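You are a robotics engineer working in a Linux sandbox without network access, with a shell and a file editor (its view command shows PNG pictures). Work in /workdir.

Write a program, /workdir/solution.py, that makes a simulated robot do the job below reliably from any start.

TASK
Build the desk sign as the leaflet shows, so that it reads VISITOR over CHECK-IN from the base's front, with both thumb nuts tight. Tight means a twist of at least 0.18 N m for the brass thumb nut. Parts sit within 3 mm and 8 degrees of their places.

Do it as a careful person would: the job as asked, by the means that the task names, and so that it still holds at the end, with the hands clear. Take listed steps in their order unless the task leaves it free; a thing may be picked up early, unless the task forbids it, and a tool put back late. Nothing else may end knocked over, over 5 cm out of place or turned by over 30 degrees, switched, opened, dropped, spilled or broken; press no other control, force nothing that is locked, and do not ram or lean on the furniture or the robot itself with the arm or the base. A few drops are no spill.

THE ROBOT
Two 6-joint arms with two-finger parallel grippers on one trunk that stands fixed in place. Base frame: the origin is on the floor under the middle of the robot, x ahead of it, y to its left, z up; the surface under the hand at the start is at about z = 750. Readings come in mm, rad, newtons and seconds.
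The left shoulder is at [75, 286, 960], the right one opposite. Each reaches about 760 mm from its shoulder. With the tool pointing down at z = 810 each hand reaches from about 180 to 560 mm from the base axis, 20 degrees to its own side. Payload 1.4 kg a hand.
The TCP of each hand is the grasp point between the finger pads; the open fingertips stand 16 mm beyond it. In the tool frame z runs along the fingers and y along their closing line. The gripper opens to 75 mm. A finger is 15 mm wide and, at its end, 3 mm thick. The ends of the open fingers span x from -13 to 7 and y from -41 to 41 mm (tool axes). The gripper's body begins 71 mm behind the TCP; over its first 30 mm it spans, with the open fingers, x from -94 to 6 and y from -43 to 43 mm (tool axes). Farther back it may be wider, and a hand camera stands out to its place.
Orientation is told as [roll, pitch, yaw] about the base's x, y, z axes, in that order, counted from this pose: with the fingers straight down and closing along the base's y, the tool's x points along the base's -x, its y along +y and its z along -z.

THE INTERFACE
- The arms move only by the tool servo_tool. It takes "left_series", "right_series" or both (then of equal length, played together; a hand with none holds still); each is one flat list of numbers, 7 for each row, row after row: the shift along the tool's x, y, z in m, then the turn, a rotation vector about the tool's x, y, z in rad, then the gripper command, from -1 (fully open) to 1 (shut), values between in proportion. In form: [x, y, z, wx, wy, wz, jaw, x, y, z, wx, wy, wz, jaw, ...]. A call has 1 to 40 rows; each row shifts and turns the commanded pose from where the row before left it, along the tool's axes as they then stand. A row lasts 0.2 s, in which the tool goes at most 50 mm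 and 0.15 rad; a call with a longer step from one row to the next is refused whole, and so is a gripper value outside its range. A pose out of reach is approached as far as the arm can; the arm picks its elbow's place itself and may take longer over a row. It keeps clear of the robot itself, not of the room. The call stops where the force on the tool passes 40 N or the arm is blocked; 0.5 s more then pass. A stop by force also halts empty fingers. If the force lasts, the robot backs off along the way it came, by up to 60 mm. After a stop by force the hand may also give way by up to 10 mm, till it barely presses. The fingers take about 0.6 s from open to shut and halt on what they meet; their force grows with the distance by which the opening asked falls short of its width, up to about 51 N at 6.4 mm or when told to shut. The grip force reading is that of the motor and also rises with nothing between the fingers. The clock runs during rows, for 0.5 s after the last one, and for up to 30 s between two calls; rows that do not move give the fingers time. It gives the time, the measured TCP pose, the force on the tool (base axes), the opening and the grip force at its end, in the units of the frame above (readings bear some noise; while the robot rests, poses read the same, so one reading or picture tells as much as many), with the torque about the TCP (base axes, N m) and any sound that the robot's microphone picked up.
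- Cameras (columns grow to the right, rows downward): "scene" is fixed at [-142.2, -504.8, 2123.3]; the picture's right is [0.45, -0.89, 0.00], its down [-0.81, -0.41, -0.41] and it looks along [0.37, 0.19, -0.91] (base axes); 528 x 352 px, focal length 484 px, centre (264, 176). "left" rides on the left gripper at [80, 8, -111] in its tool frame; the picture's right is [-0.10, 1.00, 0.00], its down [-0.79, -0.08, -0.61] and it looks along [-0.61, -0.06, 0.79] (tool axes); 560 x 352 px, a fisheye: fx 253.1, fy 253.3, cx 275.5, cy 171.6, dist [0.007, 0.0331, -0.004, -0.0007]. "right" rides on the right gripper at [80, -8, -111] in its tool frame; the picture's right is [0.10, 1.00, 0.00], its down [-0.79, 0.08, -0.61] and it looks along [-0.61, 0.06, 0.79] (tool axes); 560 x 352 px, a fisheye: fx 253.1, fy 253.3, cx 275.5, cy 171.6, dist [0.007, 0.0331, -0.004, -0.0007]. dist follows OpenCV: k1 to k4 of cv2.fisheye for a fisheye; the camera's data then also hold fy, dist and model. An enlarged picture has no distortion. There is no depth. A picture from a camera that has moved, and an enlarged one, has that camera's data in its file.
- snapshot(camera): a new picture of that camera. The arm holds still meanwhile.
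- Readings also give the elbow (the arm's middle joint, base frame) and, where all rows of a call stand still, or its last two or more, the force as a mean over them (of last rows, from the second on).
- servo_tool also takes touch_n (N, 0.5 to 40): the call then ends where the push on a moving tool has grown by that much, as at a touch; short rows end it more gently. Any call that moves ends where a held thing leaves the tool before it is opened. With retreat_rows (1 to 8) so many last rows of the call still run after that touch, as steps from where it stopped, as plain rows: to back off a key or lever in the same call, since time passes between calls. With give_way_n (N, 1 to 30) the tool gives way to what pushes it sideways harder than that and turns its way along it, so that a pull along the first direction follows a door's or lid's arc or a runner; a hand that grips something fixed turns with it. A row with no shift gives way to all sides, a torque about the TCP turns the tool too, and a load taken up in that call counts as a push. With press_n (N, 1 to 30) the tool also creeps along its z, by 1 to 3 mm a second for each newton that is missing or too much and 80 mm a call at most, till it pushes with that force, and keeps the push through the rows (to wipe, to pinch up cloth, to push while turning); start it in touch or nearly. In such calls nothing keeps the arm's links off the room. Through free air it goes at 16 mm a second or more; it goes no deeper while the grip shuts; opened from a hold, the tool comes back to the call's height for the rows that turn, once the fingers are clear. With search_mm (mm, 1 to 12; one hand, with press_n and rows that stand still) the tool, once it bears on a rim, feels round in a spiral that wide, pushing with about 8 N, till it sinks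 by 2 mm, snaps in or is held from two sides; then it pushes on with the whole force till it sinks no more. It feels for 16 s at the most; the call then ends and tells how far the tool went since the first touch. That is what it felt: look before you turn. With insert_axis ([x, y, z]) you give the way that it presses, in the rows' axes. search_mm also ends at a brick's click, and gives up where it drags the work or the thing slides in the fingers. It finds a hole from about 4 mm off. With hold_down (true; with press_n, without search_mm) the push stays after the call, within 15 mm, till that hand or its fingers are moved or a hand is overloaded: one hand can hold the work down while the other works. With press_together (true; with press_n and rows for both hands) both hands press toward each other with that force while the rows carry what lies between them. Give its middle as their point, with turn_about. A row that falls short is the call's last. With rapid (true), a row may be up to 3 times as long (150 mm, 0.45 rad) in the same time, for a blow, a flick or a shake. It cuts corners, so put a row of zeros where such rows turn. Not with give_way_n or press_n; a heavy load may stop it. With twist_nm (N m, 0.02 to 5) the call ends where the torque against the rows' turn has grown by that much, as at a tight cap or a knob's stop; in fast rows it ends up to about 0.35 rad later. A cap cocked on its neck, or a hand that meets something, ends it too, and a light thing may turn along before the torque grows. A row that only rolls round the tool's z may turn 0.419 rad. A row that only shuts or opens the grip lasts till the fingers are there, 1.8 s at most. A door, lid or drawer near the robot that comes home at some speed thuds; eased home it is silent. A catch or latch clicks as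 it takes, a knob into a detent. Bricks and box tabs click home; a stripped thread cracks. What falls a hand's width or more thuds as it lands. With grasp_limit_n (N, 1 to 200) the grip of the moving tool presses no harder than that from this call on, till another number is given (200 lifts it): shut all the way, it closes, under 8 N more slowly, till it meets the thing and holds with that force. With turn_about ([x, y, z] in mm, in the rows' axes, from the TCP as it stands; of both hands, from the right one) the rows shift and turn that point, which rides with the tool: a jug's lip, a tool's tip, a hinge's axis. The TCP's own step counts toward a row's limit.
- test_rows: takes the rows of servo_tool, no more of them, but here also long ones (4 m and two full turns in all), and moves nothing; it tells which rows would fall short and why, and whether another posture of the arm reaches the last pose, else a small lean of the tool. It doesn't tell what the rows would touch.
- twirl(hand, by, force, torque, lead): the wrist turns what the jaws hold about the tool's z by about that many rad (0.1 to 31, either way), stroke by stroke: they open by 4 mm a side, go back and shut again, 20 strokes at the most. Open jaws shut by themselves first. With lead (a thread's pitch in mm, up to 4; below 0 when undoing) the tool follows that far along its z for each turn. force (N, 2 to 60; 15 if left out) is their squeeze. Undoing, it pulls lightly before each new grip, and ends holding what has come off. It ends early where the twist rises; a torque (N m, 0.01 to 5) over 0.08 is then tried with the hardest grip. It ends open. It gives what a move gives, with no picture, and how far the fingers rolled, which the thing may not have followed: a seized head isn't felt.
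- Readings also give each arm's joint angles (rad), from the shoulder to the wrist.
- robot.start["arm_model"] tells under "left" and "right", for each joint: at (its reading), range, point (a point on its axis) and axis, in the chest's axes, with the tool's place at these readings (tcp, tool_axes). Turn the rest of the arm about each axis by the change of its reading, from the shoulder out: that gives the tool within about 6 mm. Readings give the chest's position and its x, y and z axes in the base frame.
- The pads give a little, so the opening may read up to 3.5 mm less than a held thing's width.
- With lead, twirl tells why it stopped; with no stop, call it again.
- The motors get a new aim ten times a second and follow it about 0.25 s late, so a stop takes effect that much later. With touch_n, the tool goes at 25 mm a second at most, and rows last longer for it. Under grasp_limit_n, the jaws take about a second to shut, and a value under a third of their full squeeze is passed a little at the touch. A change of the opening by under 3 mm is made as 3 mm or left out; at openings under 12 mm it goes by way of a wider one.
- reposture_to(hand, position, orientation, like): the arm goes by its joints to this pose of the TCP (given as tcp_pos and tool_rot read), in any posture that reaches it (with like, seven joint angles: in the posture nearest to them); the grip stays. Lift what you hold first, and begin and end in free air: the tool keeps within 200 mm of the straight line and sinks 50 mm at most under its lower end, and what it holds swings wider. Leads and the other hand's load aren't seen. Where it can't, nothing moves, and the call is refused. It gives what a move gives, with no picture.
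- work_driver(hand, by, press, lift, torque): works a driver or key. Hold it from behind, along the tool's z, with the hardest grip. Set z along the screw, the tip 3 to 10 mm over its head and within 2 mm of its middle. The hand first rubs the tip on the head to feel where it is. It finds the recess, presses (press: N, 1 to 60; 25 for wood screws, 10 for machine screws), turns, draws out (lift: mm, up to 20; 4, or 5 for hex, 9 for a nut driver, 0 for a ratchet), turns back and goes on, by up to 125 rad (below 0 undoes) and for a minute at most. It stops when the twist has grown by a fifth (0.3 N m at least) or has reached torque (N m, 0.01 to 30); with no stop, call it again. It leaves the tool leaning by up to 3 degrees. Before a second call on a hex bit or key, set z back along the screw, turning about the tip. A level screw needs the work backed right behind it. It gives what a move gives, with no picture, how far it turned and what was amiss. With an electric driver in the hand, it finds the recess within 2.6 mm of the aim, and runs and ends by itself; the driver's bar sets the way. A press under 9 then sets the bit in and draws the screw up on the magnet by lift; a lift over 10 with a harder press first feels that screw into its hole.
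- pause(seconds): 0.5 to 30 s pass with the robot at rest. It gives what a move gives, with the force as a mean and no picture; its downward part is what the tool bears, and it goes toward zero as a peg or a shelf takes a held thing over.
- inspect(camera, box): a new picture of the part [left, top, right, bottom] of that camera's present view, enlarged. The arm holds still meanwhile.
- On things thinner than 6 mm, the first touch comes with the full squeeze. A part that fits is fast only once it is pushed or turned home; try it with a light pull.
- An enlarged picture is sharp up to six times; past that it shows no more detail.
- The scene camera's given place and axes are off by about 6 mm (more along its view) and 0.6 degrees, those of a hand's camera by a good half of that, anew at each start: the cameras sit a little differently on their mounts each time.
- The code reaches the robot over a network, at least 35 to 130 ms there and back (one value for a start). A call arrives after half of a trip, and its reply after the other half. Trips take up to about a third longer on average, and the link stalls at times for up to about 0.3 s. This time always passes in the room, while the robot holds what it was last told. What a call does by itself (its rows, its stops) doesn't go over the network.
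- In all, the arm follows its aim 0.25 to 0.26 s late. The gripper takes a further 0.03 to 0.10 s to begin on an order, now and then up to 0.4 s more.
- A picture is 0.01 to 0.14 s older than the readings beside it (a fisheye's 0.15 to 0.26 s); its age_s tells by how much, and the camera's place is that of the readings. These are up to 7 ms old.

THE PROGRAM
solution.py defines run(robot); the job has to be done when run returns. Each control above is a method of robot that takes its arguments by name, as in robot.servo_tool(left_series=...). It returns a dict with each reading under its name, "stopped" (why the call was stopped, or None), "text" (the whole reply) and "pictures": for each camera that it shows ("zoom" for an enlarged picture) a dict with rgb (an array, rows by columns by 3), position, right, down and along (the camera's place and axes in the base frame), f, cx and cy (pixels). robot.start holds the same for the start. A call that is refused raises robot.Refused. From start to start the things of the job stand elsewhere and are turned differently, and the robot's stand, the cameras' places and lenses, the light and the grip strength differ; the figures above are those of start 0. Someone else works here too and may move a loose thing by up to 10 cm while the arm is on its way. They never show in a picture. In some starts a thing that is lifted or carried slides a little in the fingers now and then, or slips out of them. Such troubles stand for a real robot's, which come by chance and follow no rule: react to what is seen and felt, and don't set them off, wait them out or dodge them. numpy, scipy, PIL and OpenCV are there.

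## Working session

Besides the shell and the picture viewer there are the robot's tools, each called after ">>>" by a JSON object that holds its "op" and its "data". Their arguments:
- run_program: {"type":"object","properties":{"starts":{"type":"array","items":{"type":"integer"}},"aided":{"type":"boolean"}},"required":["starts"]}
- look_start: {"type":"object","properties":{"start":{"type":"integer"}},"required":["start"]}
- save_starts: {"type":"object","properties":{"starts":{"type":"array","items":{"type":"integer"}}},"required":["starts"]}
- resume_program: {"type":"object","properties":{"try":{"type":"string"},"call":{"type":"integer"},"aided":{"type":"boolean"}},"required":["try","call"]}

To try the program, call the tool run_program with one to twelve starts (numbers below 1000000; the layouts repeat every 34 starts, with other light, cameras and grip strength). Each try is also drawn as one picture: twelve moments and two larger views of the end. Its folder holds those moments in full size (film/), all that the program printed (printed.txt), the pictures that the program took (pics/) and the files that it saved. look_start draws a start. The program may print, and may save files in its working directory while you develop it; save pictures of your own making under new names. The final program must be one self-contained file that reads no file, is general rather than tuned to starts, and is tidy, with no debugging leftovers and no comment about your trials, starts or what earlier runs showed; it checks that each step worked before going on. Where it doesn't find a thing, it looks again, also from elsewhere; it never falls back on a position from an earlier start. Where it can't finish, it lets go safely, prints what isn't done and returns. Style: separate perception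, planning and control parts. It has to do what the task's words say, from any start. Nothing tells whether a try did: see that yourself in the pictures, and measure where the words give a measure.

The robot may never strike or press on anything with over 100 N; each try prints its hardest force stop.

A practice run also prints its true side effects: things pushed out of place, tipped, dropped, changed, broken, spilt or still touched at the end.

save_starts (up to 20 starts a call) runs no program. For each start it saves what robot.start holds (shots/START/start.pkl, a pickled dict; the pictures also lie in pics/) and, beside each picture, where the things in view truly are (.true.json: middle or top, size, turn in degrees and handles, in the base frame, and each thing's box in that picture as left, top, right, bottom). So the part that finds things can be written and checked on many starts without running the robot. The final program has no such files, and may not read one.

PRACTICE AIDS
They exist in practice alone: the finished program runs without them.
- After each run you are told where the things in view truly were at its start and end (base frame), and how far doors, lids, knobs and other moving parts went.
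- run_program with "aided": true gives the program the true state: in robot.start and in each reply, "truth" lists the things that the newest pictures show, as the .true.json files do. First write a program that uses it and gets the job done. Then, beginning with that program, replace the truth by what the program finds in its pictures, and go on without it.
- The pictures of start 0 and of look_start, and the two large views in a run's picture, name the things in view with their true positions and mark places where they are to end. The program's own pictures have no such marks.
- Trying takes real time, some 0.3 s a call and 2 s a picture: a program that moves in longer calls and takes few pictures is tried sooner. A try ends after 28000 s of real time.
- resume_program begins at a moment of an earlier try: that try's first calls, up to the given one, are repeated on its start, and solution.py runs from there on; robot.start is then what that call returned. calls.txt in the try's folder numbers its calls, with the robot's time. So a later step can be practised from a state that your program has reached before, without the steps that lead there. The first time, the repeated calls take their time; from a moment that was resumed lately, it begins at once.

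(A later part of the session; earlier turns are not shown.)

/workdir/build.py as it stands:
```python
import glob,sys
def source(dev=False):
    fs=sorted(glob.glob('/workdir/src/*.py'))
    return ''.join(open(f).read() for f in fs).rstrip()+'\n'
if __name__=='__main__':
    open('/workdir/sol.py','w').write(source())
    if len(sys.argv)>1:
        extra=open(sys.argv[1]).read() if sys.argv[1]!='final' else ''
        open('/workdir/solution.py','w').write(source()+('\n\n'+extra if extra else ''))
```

```bash
cd /workdir && ls && wc -l src/*.py && cat mk.sh e8.py devx.py devlog.py
```

```text
__pycache__
build.py
cal
campose.py
dev.py
devlog.py
devx.py
dm.py
e1.py
e2.py
e3.py
e4.py
e5.py
e6.py
e7.py
e8.py
ed.py
fing.py
fitkin.py
geo.py
ih0.py
ih1.py
ih2.py
k1.py
k10.py
k2.py
k3.py
k4.py
k5.pkl
k5.py
k6.py
k7.py
k8.py
k9.py
lg.sh
meas.py
mk.sh
mont.py
o.py
o2.py
o3.py
off.py
pics
pl.py
pl2.py
pl3.py
q1.py
q10.py
q2.py
q3.py
q4.py
q5.py
q6.py
q7.py
q8.py
q9.py
rd.py
runs
shots
sol.py
solution.py
src
src_old1
src_old2
start0
sv.py
t1.py
t2.py
tcal.py
tr.py
v
views.py
xl.py
    26 src/00_head.py
   121 src/10_geometry.py
   132 src/20_arm.py
   317 src/30_shapes.py
   224 src/40_picture.py
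   156 src/45_adjust.py
   322 src/50_find.py
    67 src/55_letters.py
   137 src/60_scene.py
   225 src/70_plan.py
   372 src/75_grasps.py
   228 src/80_hand.py
   262 src/85_skills.py
   208 src/90_worker.py
   189 src/95_job.py
  2986 total
#!/bin/bash
cd /workdir; cat devx.py devlog.py $1 > v/_extra.py; python build.py v/_extra.py; python -c "import ast;ast.parse(open('solution.py').read())"
LIMIT, RESUME, MAXTR = 4000, None, 7
class Enough(Exception): pass
def run(robot):
    res = RESUME.get(start_number()) if RESUME else None
    job = begin(robot, res); t0 = PX[0].t; n = [0]
    if not res:
        shots = []; wrap(Hand, 'look', None, lambda r, c, h: shots.append(r) if job.scene is None else None)
        def keep0(r, c, s):
            for p in shots: p.masks = {}
            dump(dict(scene=job.scene, arms={k: h.arm for k, h in job.hands.items()}, survey=shots), 'survey0.pkl')
        wrap(Worker, 'read_letters', lambda s, t: (keep0(0, 0, s), shots.clear()) if shots else None)
    def check(s, *a):
        if PX[0].t - t0 > LIMIT: raise Enough()
    for name in ('put_tile', 'put_rail', 'start_nut', 'tighten_nut'): wrap(Job, name, check)
    def count(s):
        n[0] += 1
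        if n[0] > MAXTR: raise Enough()
    wrap(Job, 'recover', count)
    try:
        trouble = job.work(); job.leave()
        print('trouble:', trouble)
    except Enough:
        pass
    except Exception:
        log(traceback.format_exc()); print(traceback.format_exc()[-500:])
    due = job.steps_due()
    print(f't {PX[0].t:.0f} recoveries {n[0]} due {len(due)}', due[0][0] if due else '')
# ---- dev helpers (appended to the sources for experiments)
import pickle, sys, os, re, time
np.set_printoptions(precision=2, suppress=True, linewidth=200, legacy="1.25")
class _U(pickle.Unpickler):
    def find_class(self, m, n):
        return globals()[n] if m in ('sol', 'solution', '__main__', __name__) and n in globals() else super().find_class(m, n)
def start_number():
    return int(re.search(r'start(\d+)', os.getcwd()).group(1))
def load_cal(hands):
    C = _U(open(f'/workdir/cal/cal{start_number()}.pkl', 'rb')).load()
    for k, h in hands.items():
        h.arm.errors = C['arms'][k].errors; h.white = C['pics'][k][0].white
    return C
def deg6(t): return np.r_[t[:3] / DEG, t[3:]]
def rel(a, b):
    m = inverse(a) @ b; return deg6(np.r_[rotation_vector(m), m[:3, 3]])
_n = [0]
def show(p, things, tag='', reach=1.5, others=()):
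    k = 2 if p.distortion is not None else 1
    im = cv2.resize((255 * (p.rgb[..., ::-1] / 255.)**.75).astype('u1'), None, fx=k, fy=k, interpolation=cv2.INTER_CUBIC)
    for t in things:
        e = t.outline(transform(inverse(t.pose), p.eye))
        for uv in p.project(transform(t.pose, e.points)):
            if np.abs(uv).max() < 2000: cv2.circle(im, tuple(int(round(v * 16)) for v in (uv + .5) * k - .5), 12, (0, 255, 0), -1, cv2.LINE_AA, 4)
    cv2.putText(im, tag, (5, 15), 0, .5, (0, 255, 255)); _n[0] += 1
    cv2.imwrite(f'dbg_{_n[0]:03d}.png', im)
def brief(h):
    r = h.reading; s = h.side
    return f"t={r['t']:.1f} stop={r['stopped']} F={np.array(r[s+'_wrist_force'])} M={np.array(r[s+'_moment'])} gap={r[s+'_finger_gap']} gf={r[s+'_grasp_force']} lag={(h.command-h.joints)*1000}"
class _P(pickle.Pickler):
    def persistent_id(self, o):
        return o.__name__ if isinstance(o, type) and globals().get(o.__name__) is o and o.__module__ == __name__ else None
_U.persistent_load = lambda self, n: globals()[n]
def dump(o, path):
    with open(path, 'wb') as f: _P(f).dump(o)
def load(path): return _U(open(path, 'rb')).load()
# ---- dev logging (appended after devx)
import traceback, json, zlib
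LOG = []
class Proxy:
    def __init__(s, robot, calls=0):
        s._r, s.calls, s.t, s.start, s.Refused = robot, calls, robot.start['t'], robot.start, robot.Refused
    def __getattr__(s, n):
        f = getattr(s._r, n)
        def g(**k):
            s.calls += 1
            r = f(**k); s.t = r.get('t', s.t) or s.t
            if r.get('stopped') or re.search('thud|click|crack|sound|hear', r['text']): log('  REPLY', r['text'][:300].replace('\n', ' | '))
            return r
        return g
PX = [None]
_lf = [None]
def log(*a):
    if _lf[0] is None: _lf[0] = open('log.txt', 'w', buffering=1)
    print(f'{PX[0].t:7.1f} #{PX[0].calls}', *a, file=_lf[0])
def nm(t): return f"{type(t).__name__}{getattr(t,'letter','') or ''}@{t.place.round().astype(int)}"
def pz(p): return f"{p[:3,3].round(1)} z{p[2,:3].round(2)} yaw{heading(p[:3,0] if abs(p[2,0])<.8 else p[:3,2])/DEG:.0f}"
def gs(g): return f"w{g.width:.0f} z{np.round(g.tool[:3,2],2)} tip{transform(g.tool,(0,0,16)).round()} c{g.cost:.1f}" + (' SKEW' if g.entry is not g.tool else '')
def wrap(owner, name, before=None, after=None):
    f = owner[name] if isinstance(owner, dict) else getattr(owner, name)
    def g(*a, **k):
        c = before(*a, **k) if before else None
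        r = f(*a, **k)
        if after: after(r, c, *a, **k)
        return r
    g.__name__ = name
    owner.__setitem__(name, g) if isinstance(owner, dict) else setattr(owner, name, g)
def dbg(p, things, tag):
    k = 2 if p.distortion is not None else 1
    im = cv2.resize((255 * (p.rgb[..., ::-1] / 255.)**.75).astype('u1'), None, fx=k, fy=k, interpolation=cv2.INTER_CUBIC)
    for t in things:
        e = t.outline(transform(inverse(t.pose), p.eye))
        for uv in p.project(transform(t.pose, e.points)):
            if np.abs(uv).max() < 2000: cv2.circle(im, tuple(int(round(v * 16)) for v in (uv + .5) * k - .5), 12, (0, 255, 0), -1, cv2.LINE_AA, 4)
    cv2.putText(im, f'#{PX[0].calls} {tag}', (5, 15), 0, .5, (0, 255, 255))
    cv2.imwrite(f'd{PX[0].calls:04d}_{tag.split()[0]}.jpg', im)
_ti = Trouble.__init__
def _tinit(s, m, thing=None):
    _ti(s, m, thing); log('TROUBLE', m, thing and nm(thing), '<', ' '.join(f.name for f in traceback.extract_stack()[-9:-1][::-1] if f.name != 'g'))
Trouble.__init__ = _tinit
FIT = [0]
wrap(globals(), 'refine', None, lambda r, c, *a, **k: FIT.__setitem__(0, r))
def _conf(self, thing, picture):
    before = thing.pose; keep('confirm', self, thing, picture)
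    try: _conf0(self, thing, picture)
    finally:
        d = deg6(difference(before, thing.pose)); log(f'  confirm {nm(thing)} fit {FIT[0]:.2f}', d.round(1))
        if FIT[0] < .7 or np.abs(d).max() > 3: dbg(picture, [thing], 'confirm')
_conf0 = Scene.confirm; Scene.confirm = _conf
def keep(tag, *things):
    for p in things:
        if isinstance(p, Picture): p.masks = {}
    import io; b = io.BytesIO(); _P(b).dump(things); open(f'k{PX[0].calls:04d}_{tag}.pkl', 'wb').write(b.getvalue())
def _fih(thing, grip, picture, others):
    keep('hand', thing, grip, picture, others)
    try:
        r = _fih0(thing, grip, picture, others); fit = agreement([picture.sight(thing, 1, others)]); d = deg6(difference(grip, r))
        log(f'  in hand fit {fit:.2f} (tool axes)', d.round(1))
        if fit < .7 or np.abs(d).max() > 3: dbg(picture, [thing], 'hand')
        return r
    except Trouble:
        dbg(picture, [thing], 'hand'); raise
_fih0 = find_in_hand; find_in_hand = _fih
def _seen(r, c, self, thing, picture, *w): log(f'  as_seen fit {FIT[0]:.2f}', deg6(difference(thing.pose, r.pose)).round(1)[2:])
wrap(Scene, 'as_seen', None, _seen)
def _rise(r, c, self, thing, point, host, picture):
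    keep('rise', self, thing, point, host, picture)
    log(f'  rise {nm(thing)} {r:.1f} fit {FIT[0]:.2f}')
    if abs(r) > 1.5 or FIT[0] < .6 or not isinstance(thing, Tile): dbg(picture, [thing, host], 'rise')
wrap(Scene, 'rise', None, _rise)
wrap(globals(), 'read_face', None, lambda r, c, tile, picture, others: log('  read', nm(tile), r))
wrap(Worker, 'study', lambda s, t: t.pose, lambda r, c, s, t: log('  study', nm(t), pz(c), '->', pz(t.pose), f'fit {FIT[0]:.2f}'))
wrap(Worker, 'pick', lambda s, h, t, g: log(' pick', h.side, nm(t), pz(t.pose), gs(g)), lambda r, c, s, h, t, g: log(f'  held gap {h.gap}'))
wrap(Worker, 'set_down', None, lambda r, c, s, h, p, st=None: log(' set down', nm(p.thing), pz(p.thing.pose)))
wrap(Worker, 'search', lambda s, k, p=None: log(' search', k.__name__, p), lambda r, c, s, *a: log(' now', [nm(t) for t in s.scene.loose]))
wrap(Scene, 'update', lambda s, p: keep('update', s, *p))
wrap(globals(), 'fit_at', lambda k, p, s, o, plain=False, wobble=None: keep('study', k, s, o, *p) if len(p) < 4 and p and p[0].distortion is None else None, lambda r, *a, **k: FIT.__setitem__(0, r[0]))
wrap(Hand, 'trim', None, lambda r, c, h, g, *a: log(f'   trim {r:.1f}') if r > 1.5 else None)
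wrap(Worker, 'survey', lambda s: log(' survey'))
wrap(Worker, 'get_bearings', None, lambda r, c, s: log('scene', '\n   '.join(f'{type(t).__name__} {pz(t.pose)}' for t in s.scene.things())))
wrap(Seating, 'push', None, lambda r, c, s, *a, **k: log('  seat', a[-1][1], s.felt().round(1)))
wrap(Seating, 'touch_down', None, lambda r, c, s: log('  touched', s.felt().round(1), 'side', s.slot.side))
wrap(Mounting, 'push', None, lambda r, c, s, *a, **k: log('  mount', s.felt().round(1), 'gap', s.hand.gap))
wrap(Threading, 'push', None, lambda r, c, s, *a: log('  thread', s.felt().round(1), 'gap', s.hand.gap, 'M', s.hand.twist, len(a[1])))
wrap(Screwing, 'turn', None, lambda r, c, s, y: log(f'  turn {s.yaw/DEG:.1f} (aim {y[-1]/DEG:.1f}) M {s.hand.twist} gap {s.hand.gap} at', (s.hand.tool[:3, 3] - s.tip).round(1)))
wrap(Screwing, 'tighten', lambda s: log(' tighten', np.round(s.friction, 2)), lambda r, c, s: log(' tight', r))
def save(job, path):
    robots = [h.__dict__.pop('robot') for h in job.hands.values()]
    readings = [h.reading for h in job.hands.values()]
    for h in job.hands.values(): h.reading = {k: v for k, v in h.reading.items() if k != 'pictures'}; h.lens.masks = {}
    steps = job.__dict__.pop('steps')
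    rgbs = [h.lens.rgb for h in job.hands.values()]
    for h in job.hands.values(): h.lens.rgb = np.zeros_like(h.lens.rgb)
    import io; b = io.BytesIO(); _P(b).dump(job); open(path, 'wb').write(zlib.compress(b.getvalue(), 1))
    job.steps = steps
    for h, r, d, rgb in zip(job.hands.values(), robots, readings, rgbs): h.robot, h.reading, h.lens.rgb = r, d, rgb
def restore(path, robot):
    import io; job = _U(io.BytesIO(zlib.decompress(open(path, 'rb').read()))).load()
    for h in job.hands.values(): h.robot = robot
    keep = dict(job.__dict__); wi = Worker.__init__; Worker.__init__ = lambda s, r: None
    Job.__init__(job, robot); Worker.__init__ = wi; job.__dict__.update(keep)
    return job
def _step(name):
    def before(s, *a):
        log('STEP', name, *a); save(s, f'job{PX[0].calls:04d}.pkl')
    wrap(Job, name, before)
for _name in ('put_tile', 'check_row', 'put_rail', 'start_nut', 'tighten_nut', 'recover'): _step(_name)
def begin(robot, resume=None):
    PX[0] = Proxy(robot, int(re.search(r'job(\d+)', resume).group(1)) if resume else 0)
    return restore(resume, PX[0]) if resume else Job(PX[0])
```

```bash
cd /workdir && cat src/95_job.py src/90_worker.py
```

```text
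# ======================================================================================
# The job
# ======================================================================================

class Job(Worker):
    """The leaflet's steps. Each is checked; it is due until it has passed, and again if the
    part that it built in turns out not to be there."""

    MOST_TROUBLES = 8

    def __init__(self, robot):
        super().__init__(robot)
        self.passed = {}
        self.steps = [("finding the parts", self.get_bearings),
                      *self.row_steps(LOWER_ROW, "lower"), ("the slotted rail", self.put_rail, True),
                      *self.row_steps(UPPER_ROW, "upper"), ("the top rail", self.put_rail, False)]
        for side, post in zip(("right", "left"), Base.posts):
            self.steps += [(f"starting the {side} nut", self.start_nut, post),
                           (f"tightening the {side} nut", self.tighten_nut, post)]

    def row_steps(self, row, name):
        return [*((f"tile {letter} in slot {index + 1} of the {name} row", self.put_tile, row, index)
                  for index, letter in enumerate(row)), (f"checking the {name} row", self.check_row, row)]

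    def steps_due(self):
        return [step for step in self.steps
                if step[0] not in self.passed or self.passed[step[0]] not in [None, *self.scene.built]]

    def host_of(self, row):
        return next(thing for thing in [self.scene.base, *self.scene.built] if getattr(thing, "row", "") == row)

    def tile_with(self, letter, goal):
        """A loose tile with this letter; tiles that can't be read where they lie are moved."""
        def effort(tile):
            return np.linalg.norm(tile.place - self.scene.base.place)

        for _ in range(8):
            if not any(tile.letter == letter for tile in self.scene.all_loose(Tile)):
                self.read_letters(self.scene.all_loose(Tile))
            found, unread = ([t for t in self.scene.all_loose(Tile) if t.letter == k] for k in (letter, None))
            if found:
                return min(found, key=effort)
            if unread:
                tile = min(unread, key=effort)
                self.study(tile)
                self.read_letters([tile])
                if tile.letter is None:
                    self.advance(tile, goal, direct=False)
            elif self.scene.lacks(Tile):
                self.search(Tile)
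            else:
                for tile in self.scene.all_loose(Tile):
                    tile.letter = None
        raise Trouble(f"no tile {letter} is found")

    def put_tile(self, row, index):
        host, hand = self.host_of(row), self.hands["right"]
        slots = [Slot(host, index, side) for side in (-1, 1)]
        obstacles = Obstacles(self.scene.things(*self.scene.all_loose(Tile), *self.scene.in_the_way()))

        @functools.lru_cache(maxsize=None)
        def goal(arm, grasp):
            return min(slot.cost(arm, grasp, obstacles) for slot in slots) if arm is hand.arm else np.inf

        tile = self.tile_with(row[index], goal)
        self.fetch(tile, goal)
        seating = Seating(hand, min(slots, key=lambda s: s.cost(hand.arm, hand.grasp, obstacles, 0.0)), self.scene)
        self.reach(hand, seating.tool(Seating.HIGH))
        seating.run()
        self.scene.build_in(tile, Slot(host, index).seat)
        hand.release()
        self.check_tiles([tile], host)
        self.trust(tile)
        return tile

    def check_tiles(self, tiles, host):
        """See from the front that these tiles show their letters and sit in their slots."""
        used = {tile: [] for tile in tiles}
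        while used:
            hand, shown = self.look_at([face_target(tile, eyes) for tile, eyes in used.items() if len(eyes) < 3])
            if not shown:
                tile = next(iter(used))
                raise Trouble(f"tile {tile.letter} doesn't sit in its slot", tile)
            for tile, *_ in shown:
                picture = hand.zoom(transform(tile.pose, box_corners((-20, -40, -34), (20, 40, 24))))
                used[tile].append(picture.eye)
                if (read_face(tile, picture, self.scene.things(tile)) == (tile.letter, False)
                        and abs(self.scene.rise(tile, np.zeros(3), host, picture)) < 3):
                    del used[tile]

    def check_row(self, row):
        host = self.host_of(row)
        self.check_tiles([t for t in self.scene.built if isinstance(t, Tile) and host.distance(t.place) < 20], host)

    def put_rail(self, slotted):
        hand, base = self.hands["right"], self.scene.base
        if not any(rail.slotted == slotted for rail in self.scene.all_loose(Rail)):
            self.search(Rail)
            raise Trouble("a rail is not found")
        rail = next(rail for rail in self.scene.all_loose(Rail) if rail.slotted == slotted)
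        obstacles = Obstacles(self.scene.things(rail, *self.scene.in_the_way()))
        self.fetch(rail, lambda arm, grasp: rail_cost(arm, grasp, rail, base, obstacles) if arm is hand.arm else np.inf)
        mounting = Mounting(hand, self.scene)
        self.reach(hand, mounting.beside(15))
        mounting.run()
        self.scene.build_in(rail, base.pose @ shift(0, 0, rail.seat))
        hand.release()
        for post in Base.posts:
            if abs(self.rise_at(rail, np.array([*post, rail.height]), post)) > 2.5:
                raise Trouble("the rail doesn't sit on its seat")
        self.trust(rail)
        return rail

    def rise_at(self, thing, point, post):
        """How far a point of a part on a post lies over its place."""
        base = self.scene.base
        points = transform(base.pose, box_corners((-20, -20, 10), (20, 20, 150)) + (*post, 0))
        ahead = transform(thing.pose, point) - 22 * base.pose[:3, 0]
        hand, _ = self.look_at([Target(thing, ahead[None], -base.pose[:3, 0], (0.35, 1.0), [], 0.0)])
        return self.scene.rise(thing, point, base, hand.zoom(points))

    def start_nut(self, post):
        tip = transform(self.scene.base.pose, (*post, POST_TIP))
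        if not self.scene.all_loose(Nut):
            self.search(Nut)
            raise Trouble("a thumb nut is not found")
        nut = min(self.scene.all_loose(Nut), key=lambda nut: np.linalg.norm(nut.place - tip))
        hand = self.fetch(nut, functools.lru_cache(maxsize=None)(functools.partial(nut_cost, tip=tip)))
        threading = Threading(hand, post, self.scene)
        self.reach(hand, threading.tool(NUT_HOVER, threading.yaws[0]))
        threading.run()
        self.scene.build_in(nut, self.scene.base.pose @ shift(*post, POST_TIP))
        hand.release()
        self.trust(nut)
        return nut

    def tighten_nut(self, post):
        seat = self.scene.base.pose @ shift(*post, NUT_SEAT)
        nut = min(self.scene.built, key=lambda thing: np.linalg.norm(thing.place - seat[:3, 3]))
        screwing = max((Screwing(hand, post, self.scene, nut) for hand in self.hands.values()),
                       key=lambda screwing: len(screwing.yaws) + 3 * (screwing.hand is self.active))
        screwing.hand.aim_gap(screwing.OPEN)
        self.reach(screwing.hand, screwing.above())
        screwing.run()
        screwing.hand.release()
        nut.pose = seat
        if abs(self.rise_at(nut, np.zeros(3), post)) > 2.5:
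            raise Trouble("the nut doesn't sit on the rail")

    def work(self):
        """Do the steps that are due; gives the trouble at which it gives up, if any."""
        troubles, shaken = Counter(), False
        while self.steps_due():
            name, action, *arguments = self.steps_due()[0]
            try:
                if shaken and self.scene is not None:
                    self.recover()
                else:
                    self.passed[name] = action(*arguments)
                shaken = False
            except Trouble as trouble:
                troubles[name] += 1
                if troubles[name] >= self.MOST_TROUBLES:
                    return trouble
                self.doubtful += [trouble.thing] * (trouble.thing is not None)
                shaken = True
        return None

    def leave(self):
        """Let go of what is held and take both hands out of the way."""
        for hand in (self.active, *self.hands.values()):
            try:
                if hand.held is not None:
                    self.free_hand()
                self.park(hand)
            except Trouble as trouble:
                print(f"The {hand.side} hand stays where it is: {trouble}.")


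def run(robot):
    job = Job(robot)
    trouble = job.work()
    job.leave()
    if trouble is None:
        print("The sign reads VISITOR over CHECK-IN, and both thumb nuts are tight.")
    else:
        print(f"Not done ({trouble}):", "; ".join(step[0] for step in job.steps_due()))


# ======================================================================================
# Control: both hands at the desk
# ======================================================================================

class Worker:
    """Looks around and moves things. One hand works at a time; the other is parked."""

    def __init__(self, robot):
        self.hands = {side: Hand(robot, side) for side in ("right", "left")}
        self.arms = [hand.arm for hand in self.hands.values()]
        self.active, self.scene, self.lookouts = self.hands["right"], None, {}
        self.doubtful, self.surveys = [], 0

    def park(self, hand):
        self._go(hand, read_posture(hand.arm, PARKED[hand.side]))

    def _go(self, hand, posture):
        points, route = gripper_points(round(max(hand.gap, (1 - hand.jaw) / 2 * MAX_GAP))), [posture]
        if hand.held is not None:
            points = np.r_[points, load_points(hand.held, hand.grip)]
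        if self.scene is not None:
            route = plan_route(hand.arm, hand.joints, posture, points, Obstacles(self.scene.things(hand.held)))
        if route is None:
            raise Trouble(f"the {hand.side} arm finds no way")
        hand.follow(route, 0.6 * FAST if isinstance(hand.held, Rail) else FAST)

    def travel(self, hand, posture):
        if hand is not self.active:
            self.park(self.active)
            self.active = hand
        self._go(hand, posture)

    def reach(self, hand, tool):
        self.travel(hand, hand.posture_for(tool))

    def survey(self):
        """Pictures of the whole desk, by arm."""
        pictures = {hand.arm: [] for hand in self.hands.values()}
        for hand in (self.hands["left"], self.hands["right"]):
            hand.aim_gap(MAX_GAP)
            for posture in survey_postures(hand.arm, self.surveys):
                self.travel(hand, posture)
                pictures[hand.arm].append(hand.look())
        self.surveys += 1
        return pictures

    def get_bearings(self):
        """Find all things, and with their help the arms' errors."""
        surveys = self.survey()
        for hand in self.hands.values():
            hand.arm.errors = Arm.TYPICAL.copy()
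            hand.white = balance_white(surveys[hand.arm])
            for picture in surveys[hand.arm]:
                picture.white = hand.white
                picture.update()
        self.scene = Scene(surveys)
        for hand in self.hands.values():
            hand.lens.update()
            self.lookouts[hand] = Lookouts(hand.arm, hand.lens, self.scene.base)

    def look_at(self, targets):
        """Go where most of the targets can be seen; gives the hand and the targets in view."""
        def choice(hand):
            score, posture, shown = self.lookouts[hand].choose(targets, self.scene, hand.joints)
            return score - 2 * (hand is not self.active), hand, posture, shown

        if not targets:
            return self.active, []
        _, hand, posture, shown = max(map(choice, self.hands.values()), key=lambda found: found[0])
        if shown:
            hand.aim_gap(MAX_GAP)
            self.travel(hand, posture)
        return hand, shown

    def look_around(self, thing, place, count, size=None):
        """Pictures of a place from several sides; with a size, enlarged ones of that much."""
        pictures = []
        for _ in range(count):
            hand, shown = self.look_at([spot_target(thing, place, 6.0, [p.eye for p in pictures])])
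            if shown:
                pictures.append(hand.zoom(place + box_corners([-size] * 3, [size] * 3)) if size else hand.look())
        return pictures

    def search(self, kind, place=None):
        """Look for lacking things of a kind around a place, and then everywhere."""
        if place is not None and kind is not Rail:
            self.scene.update(self.look_around(None, np.r_[place[:2], DESK + 30], 5))
        if self.scene.lacks(kind):
            self.scene.update(sum(self.survey().values(), []))

    def study(self, thing):
        """Find out from close pictures how a tile or nut lies."""
        pictures = self.look_around(thing, thing.place, 3, thing.radius + 6)
        fit, found = fit_at(type(thing), pictures, thing.place, self.scene.things(thing), wobble=UNSURE)
        if fit < 0.5:
            raise Trouble(f"{thing.name} can't be made out", thing)
        thing.pose = found.pose_like(thing.pose)

    def read_letters(self, tiles):
        """Read the letters of these tiles, as far as their faces can be seen."""
        used = {tile: [] for tile in tiles}
        while True:
            hand, shown = self.look_at([face_target(tile, eyes) for tile, eyes in used.items()
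                                        if tile.letter is None and len(eyes) < 4])
            if not shown:
                return
            for tile, *_ in shown:
                picture = hand.zoom(tile.corners)
                used[tile].append(picture.eye)
                letter, upside_down = read_face(tile, picture, self.scene.things(tile))
                if letter == "" or (letter and upside_down):
                    tile.pose = tile.pose @ HALF_TURNS[letter == ""]
                tile.letter = letter or None

    def pick(self, hand, thing, grasp):
        tool = thing.pose @ grasp.entry
        hand.aim_gap(grasp.gap)
        self.reach(hand, backed(tool, leeway(hand.arm, tool, backed, APPROACHES)))
        self.doubtful.append(thing)
        self.scene.confirm(thing, hand.zoom(thing.corners, 90) if isinstance(thing, Nut) else hand.look())
        tool = thing.pose @ grasp.entry
        hand.line(backed(tool, 30), tool)
        hand.trim(tool, 1.2)
        hand.take(thing, grasp)
        hand.lift()

    def set_down(self, hand, plan, stage=None):
        """Leave the held thing on the desk."""
        thing = hand.held
        for _ in range(3):
            stage = stage or plan.stage_for(hand.arm, hand.grasp)
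            tool = stage.release @ hand.grasp.tool
            self.reach(hand, raised(tool, leeway(hand.arm, tool, raised, LIFTS) or LIFTS[0]))
            hand.measure([])
            tool = stage.release @ hand.grasp.tool
            if np.isfinite(grasp_cost(hand.arm, tool, hand.grasp, plan.obstacles, 0.0)):
                break
            stage = None
        else:
            raise Trouble(f"{thing.name} can't be set down")
        hand.line(raised(tool, 4), pace=10)
        hand.trim(raised(tool, 4), 1.5, 1)
        hand.push([(raised(tool, -2), NO_FORCE)], hand.grip[:3, 3], 3)
        thing.pose = stage.rest
        hand.release()
        self.trust(thing)

    def trust(self, thing):
        """A thing that was handled is where it is thought to be."""
        self.doubtful = [other for other in self.doubtful if other is not thing]

    def handle(self, thing, goal=None, direct=True, shunned=()):
        """Take a thing up, and leave it at a stage unless the grasp suits the goal. Gives
        whether it could be taken at all."""
        if isinstance(thing, Nut) or not settled(thing.pose)[1]:
            self.study(thing)
        plan = Transfer(self.scene, thing, self.arms, goal, shunned)
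        found = plan.first_hold(direct)
        if found is None:
            return False
        arm, grasp, alias, stage = found
        hand, thing.pose = self.hands[arm.side], thing.pose @ alias
        self.pick(hand, thing, grasp)
        if stage is not None:
            self.set_down(hand, plan, stage)
        return True

    def advance(self, thing, goal=None, direct=True):
        """Handle a thing, or else a neighbour that hinders the hand."""
        if not (self.handle(thing, goal, direct)
                or any(self.handle(other, shunned=[thing]) for other in self.scene.neighbours(thing))):
            raise Trouble(f"there is no way to take {thing.name}", thing)

    def fetch(self, thing, goal):
        """Get a thing into a grasp that suits a goal; gives the hand that holds it."""
        for other in self.scene.in_the_way():
            if other is not thing:
                self.advance(other)
        for _ in range(6):
            self.advance(thing, goal)
            if self.active.held is thing:
                return self.active
        raise Trouble(f"{thing.name} doesn't get into a suitable grasp", thing)

    def free_hand(self):
        """After a trouble: put down what is still held, and get the hand clear."""
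        hand, thing = self.active, self.active.held
        if hand.holds:
            hand.relax()
            hand.lift()
            hand.anchor()
            self.set_down(hand, Transfer(self.scene, thing, []))
            return
        if thing is not None:
            thing.pose = hand.tool @ hand.grip
        hand.release()
        hand.anchor()

    def recover(self):
        """Get the hand clear and find again what may have moved."""
        self.free_hand()
        while self.doubtful:
            thing = self.doubtful[-1]
            self.scene.forget(thing)
            self.search(type(thing), thing.place)
            self.trust(thing)
```

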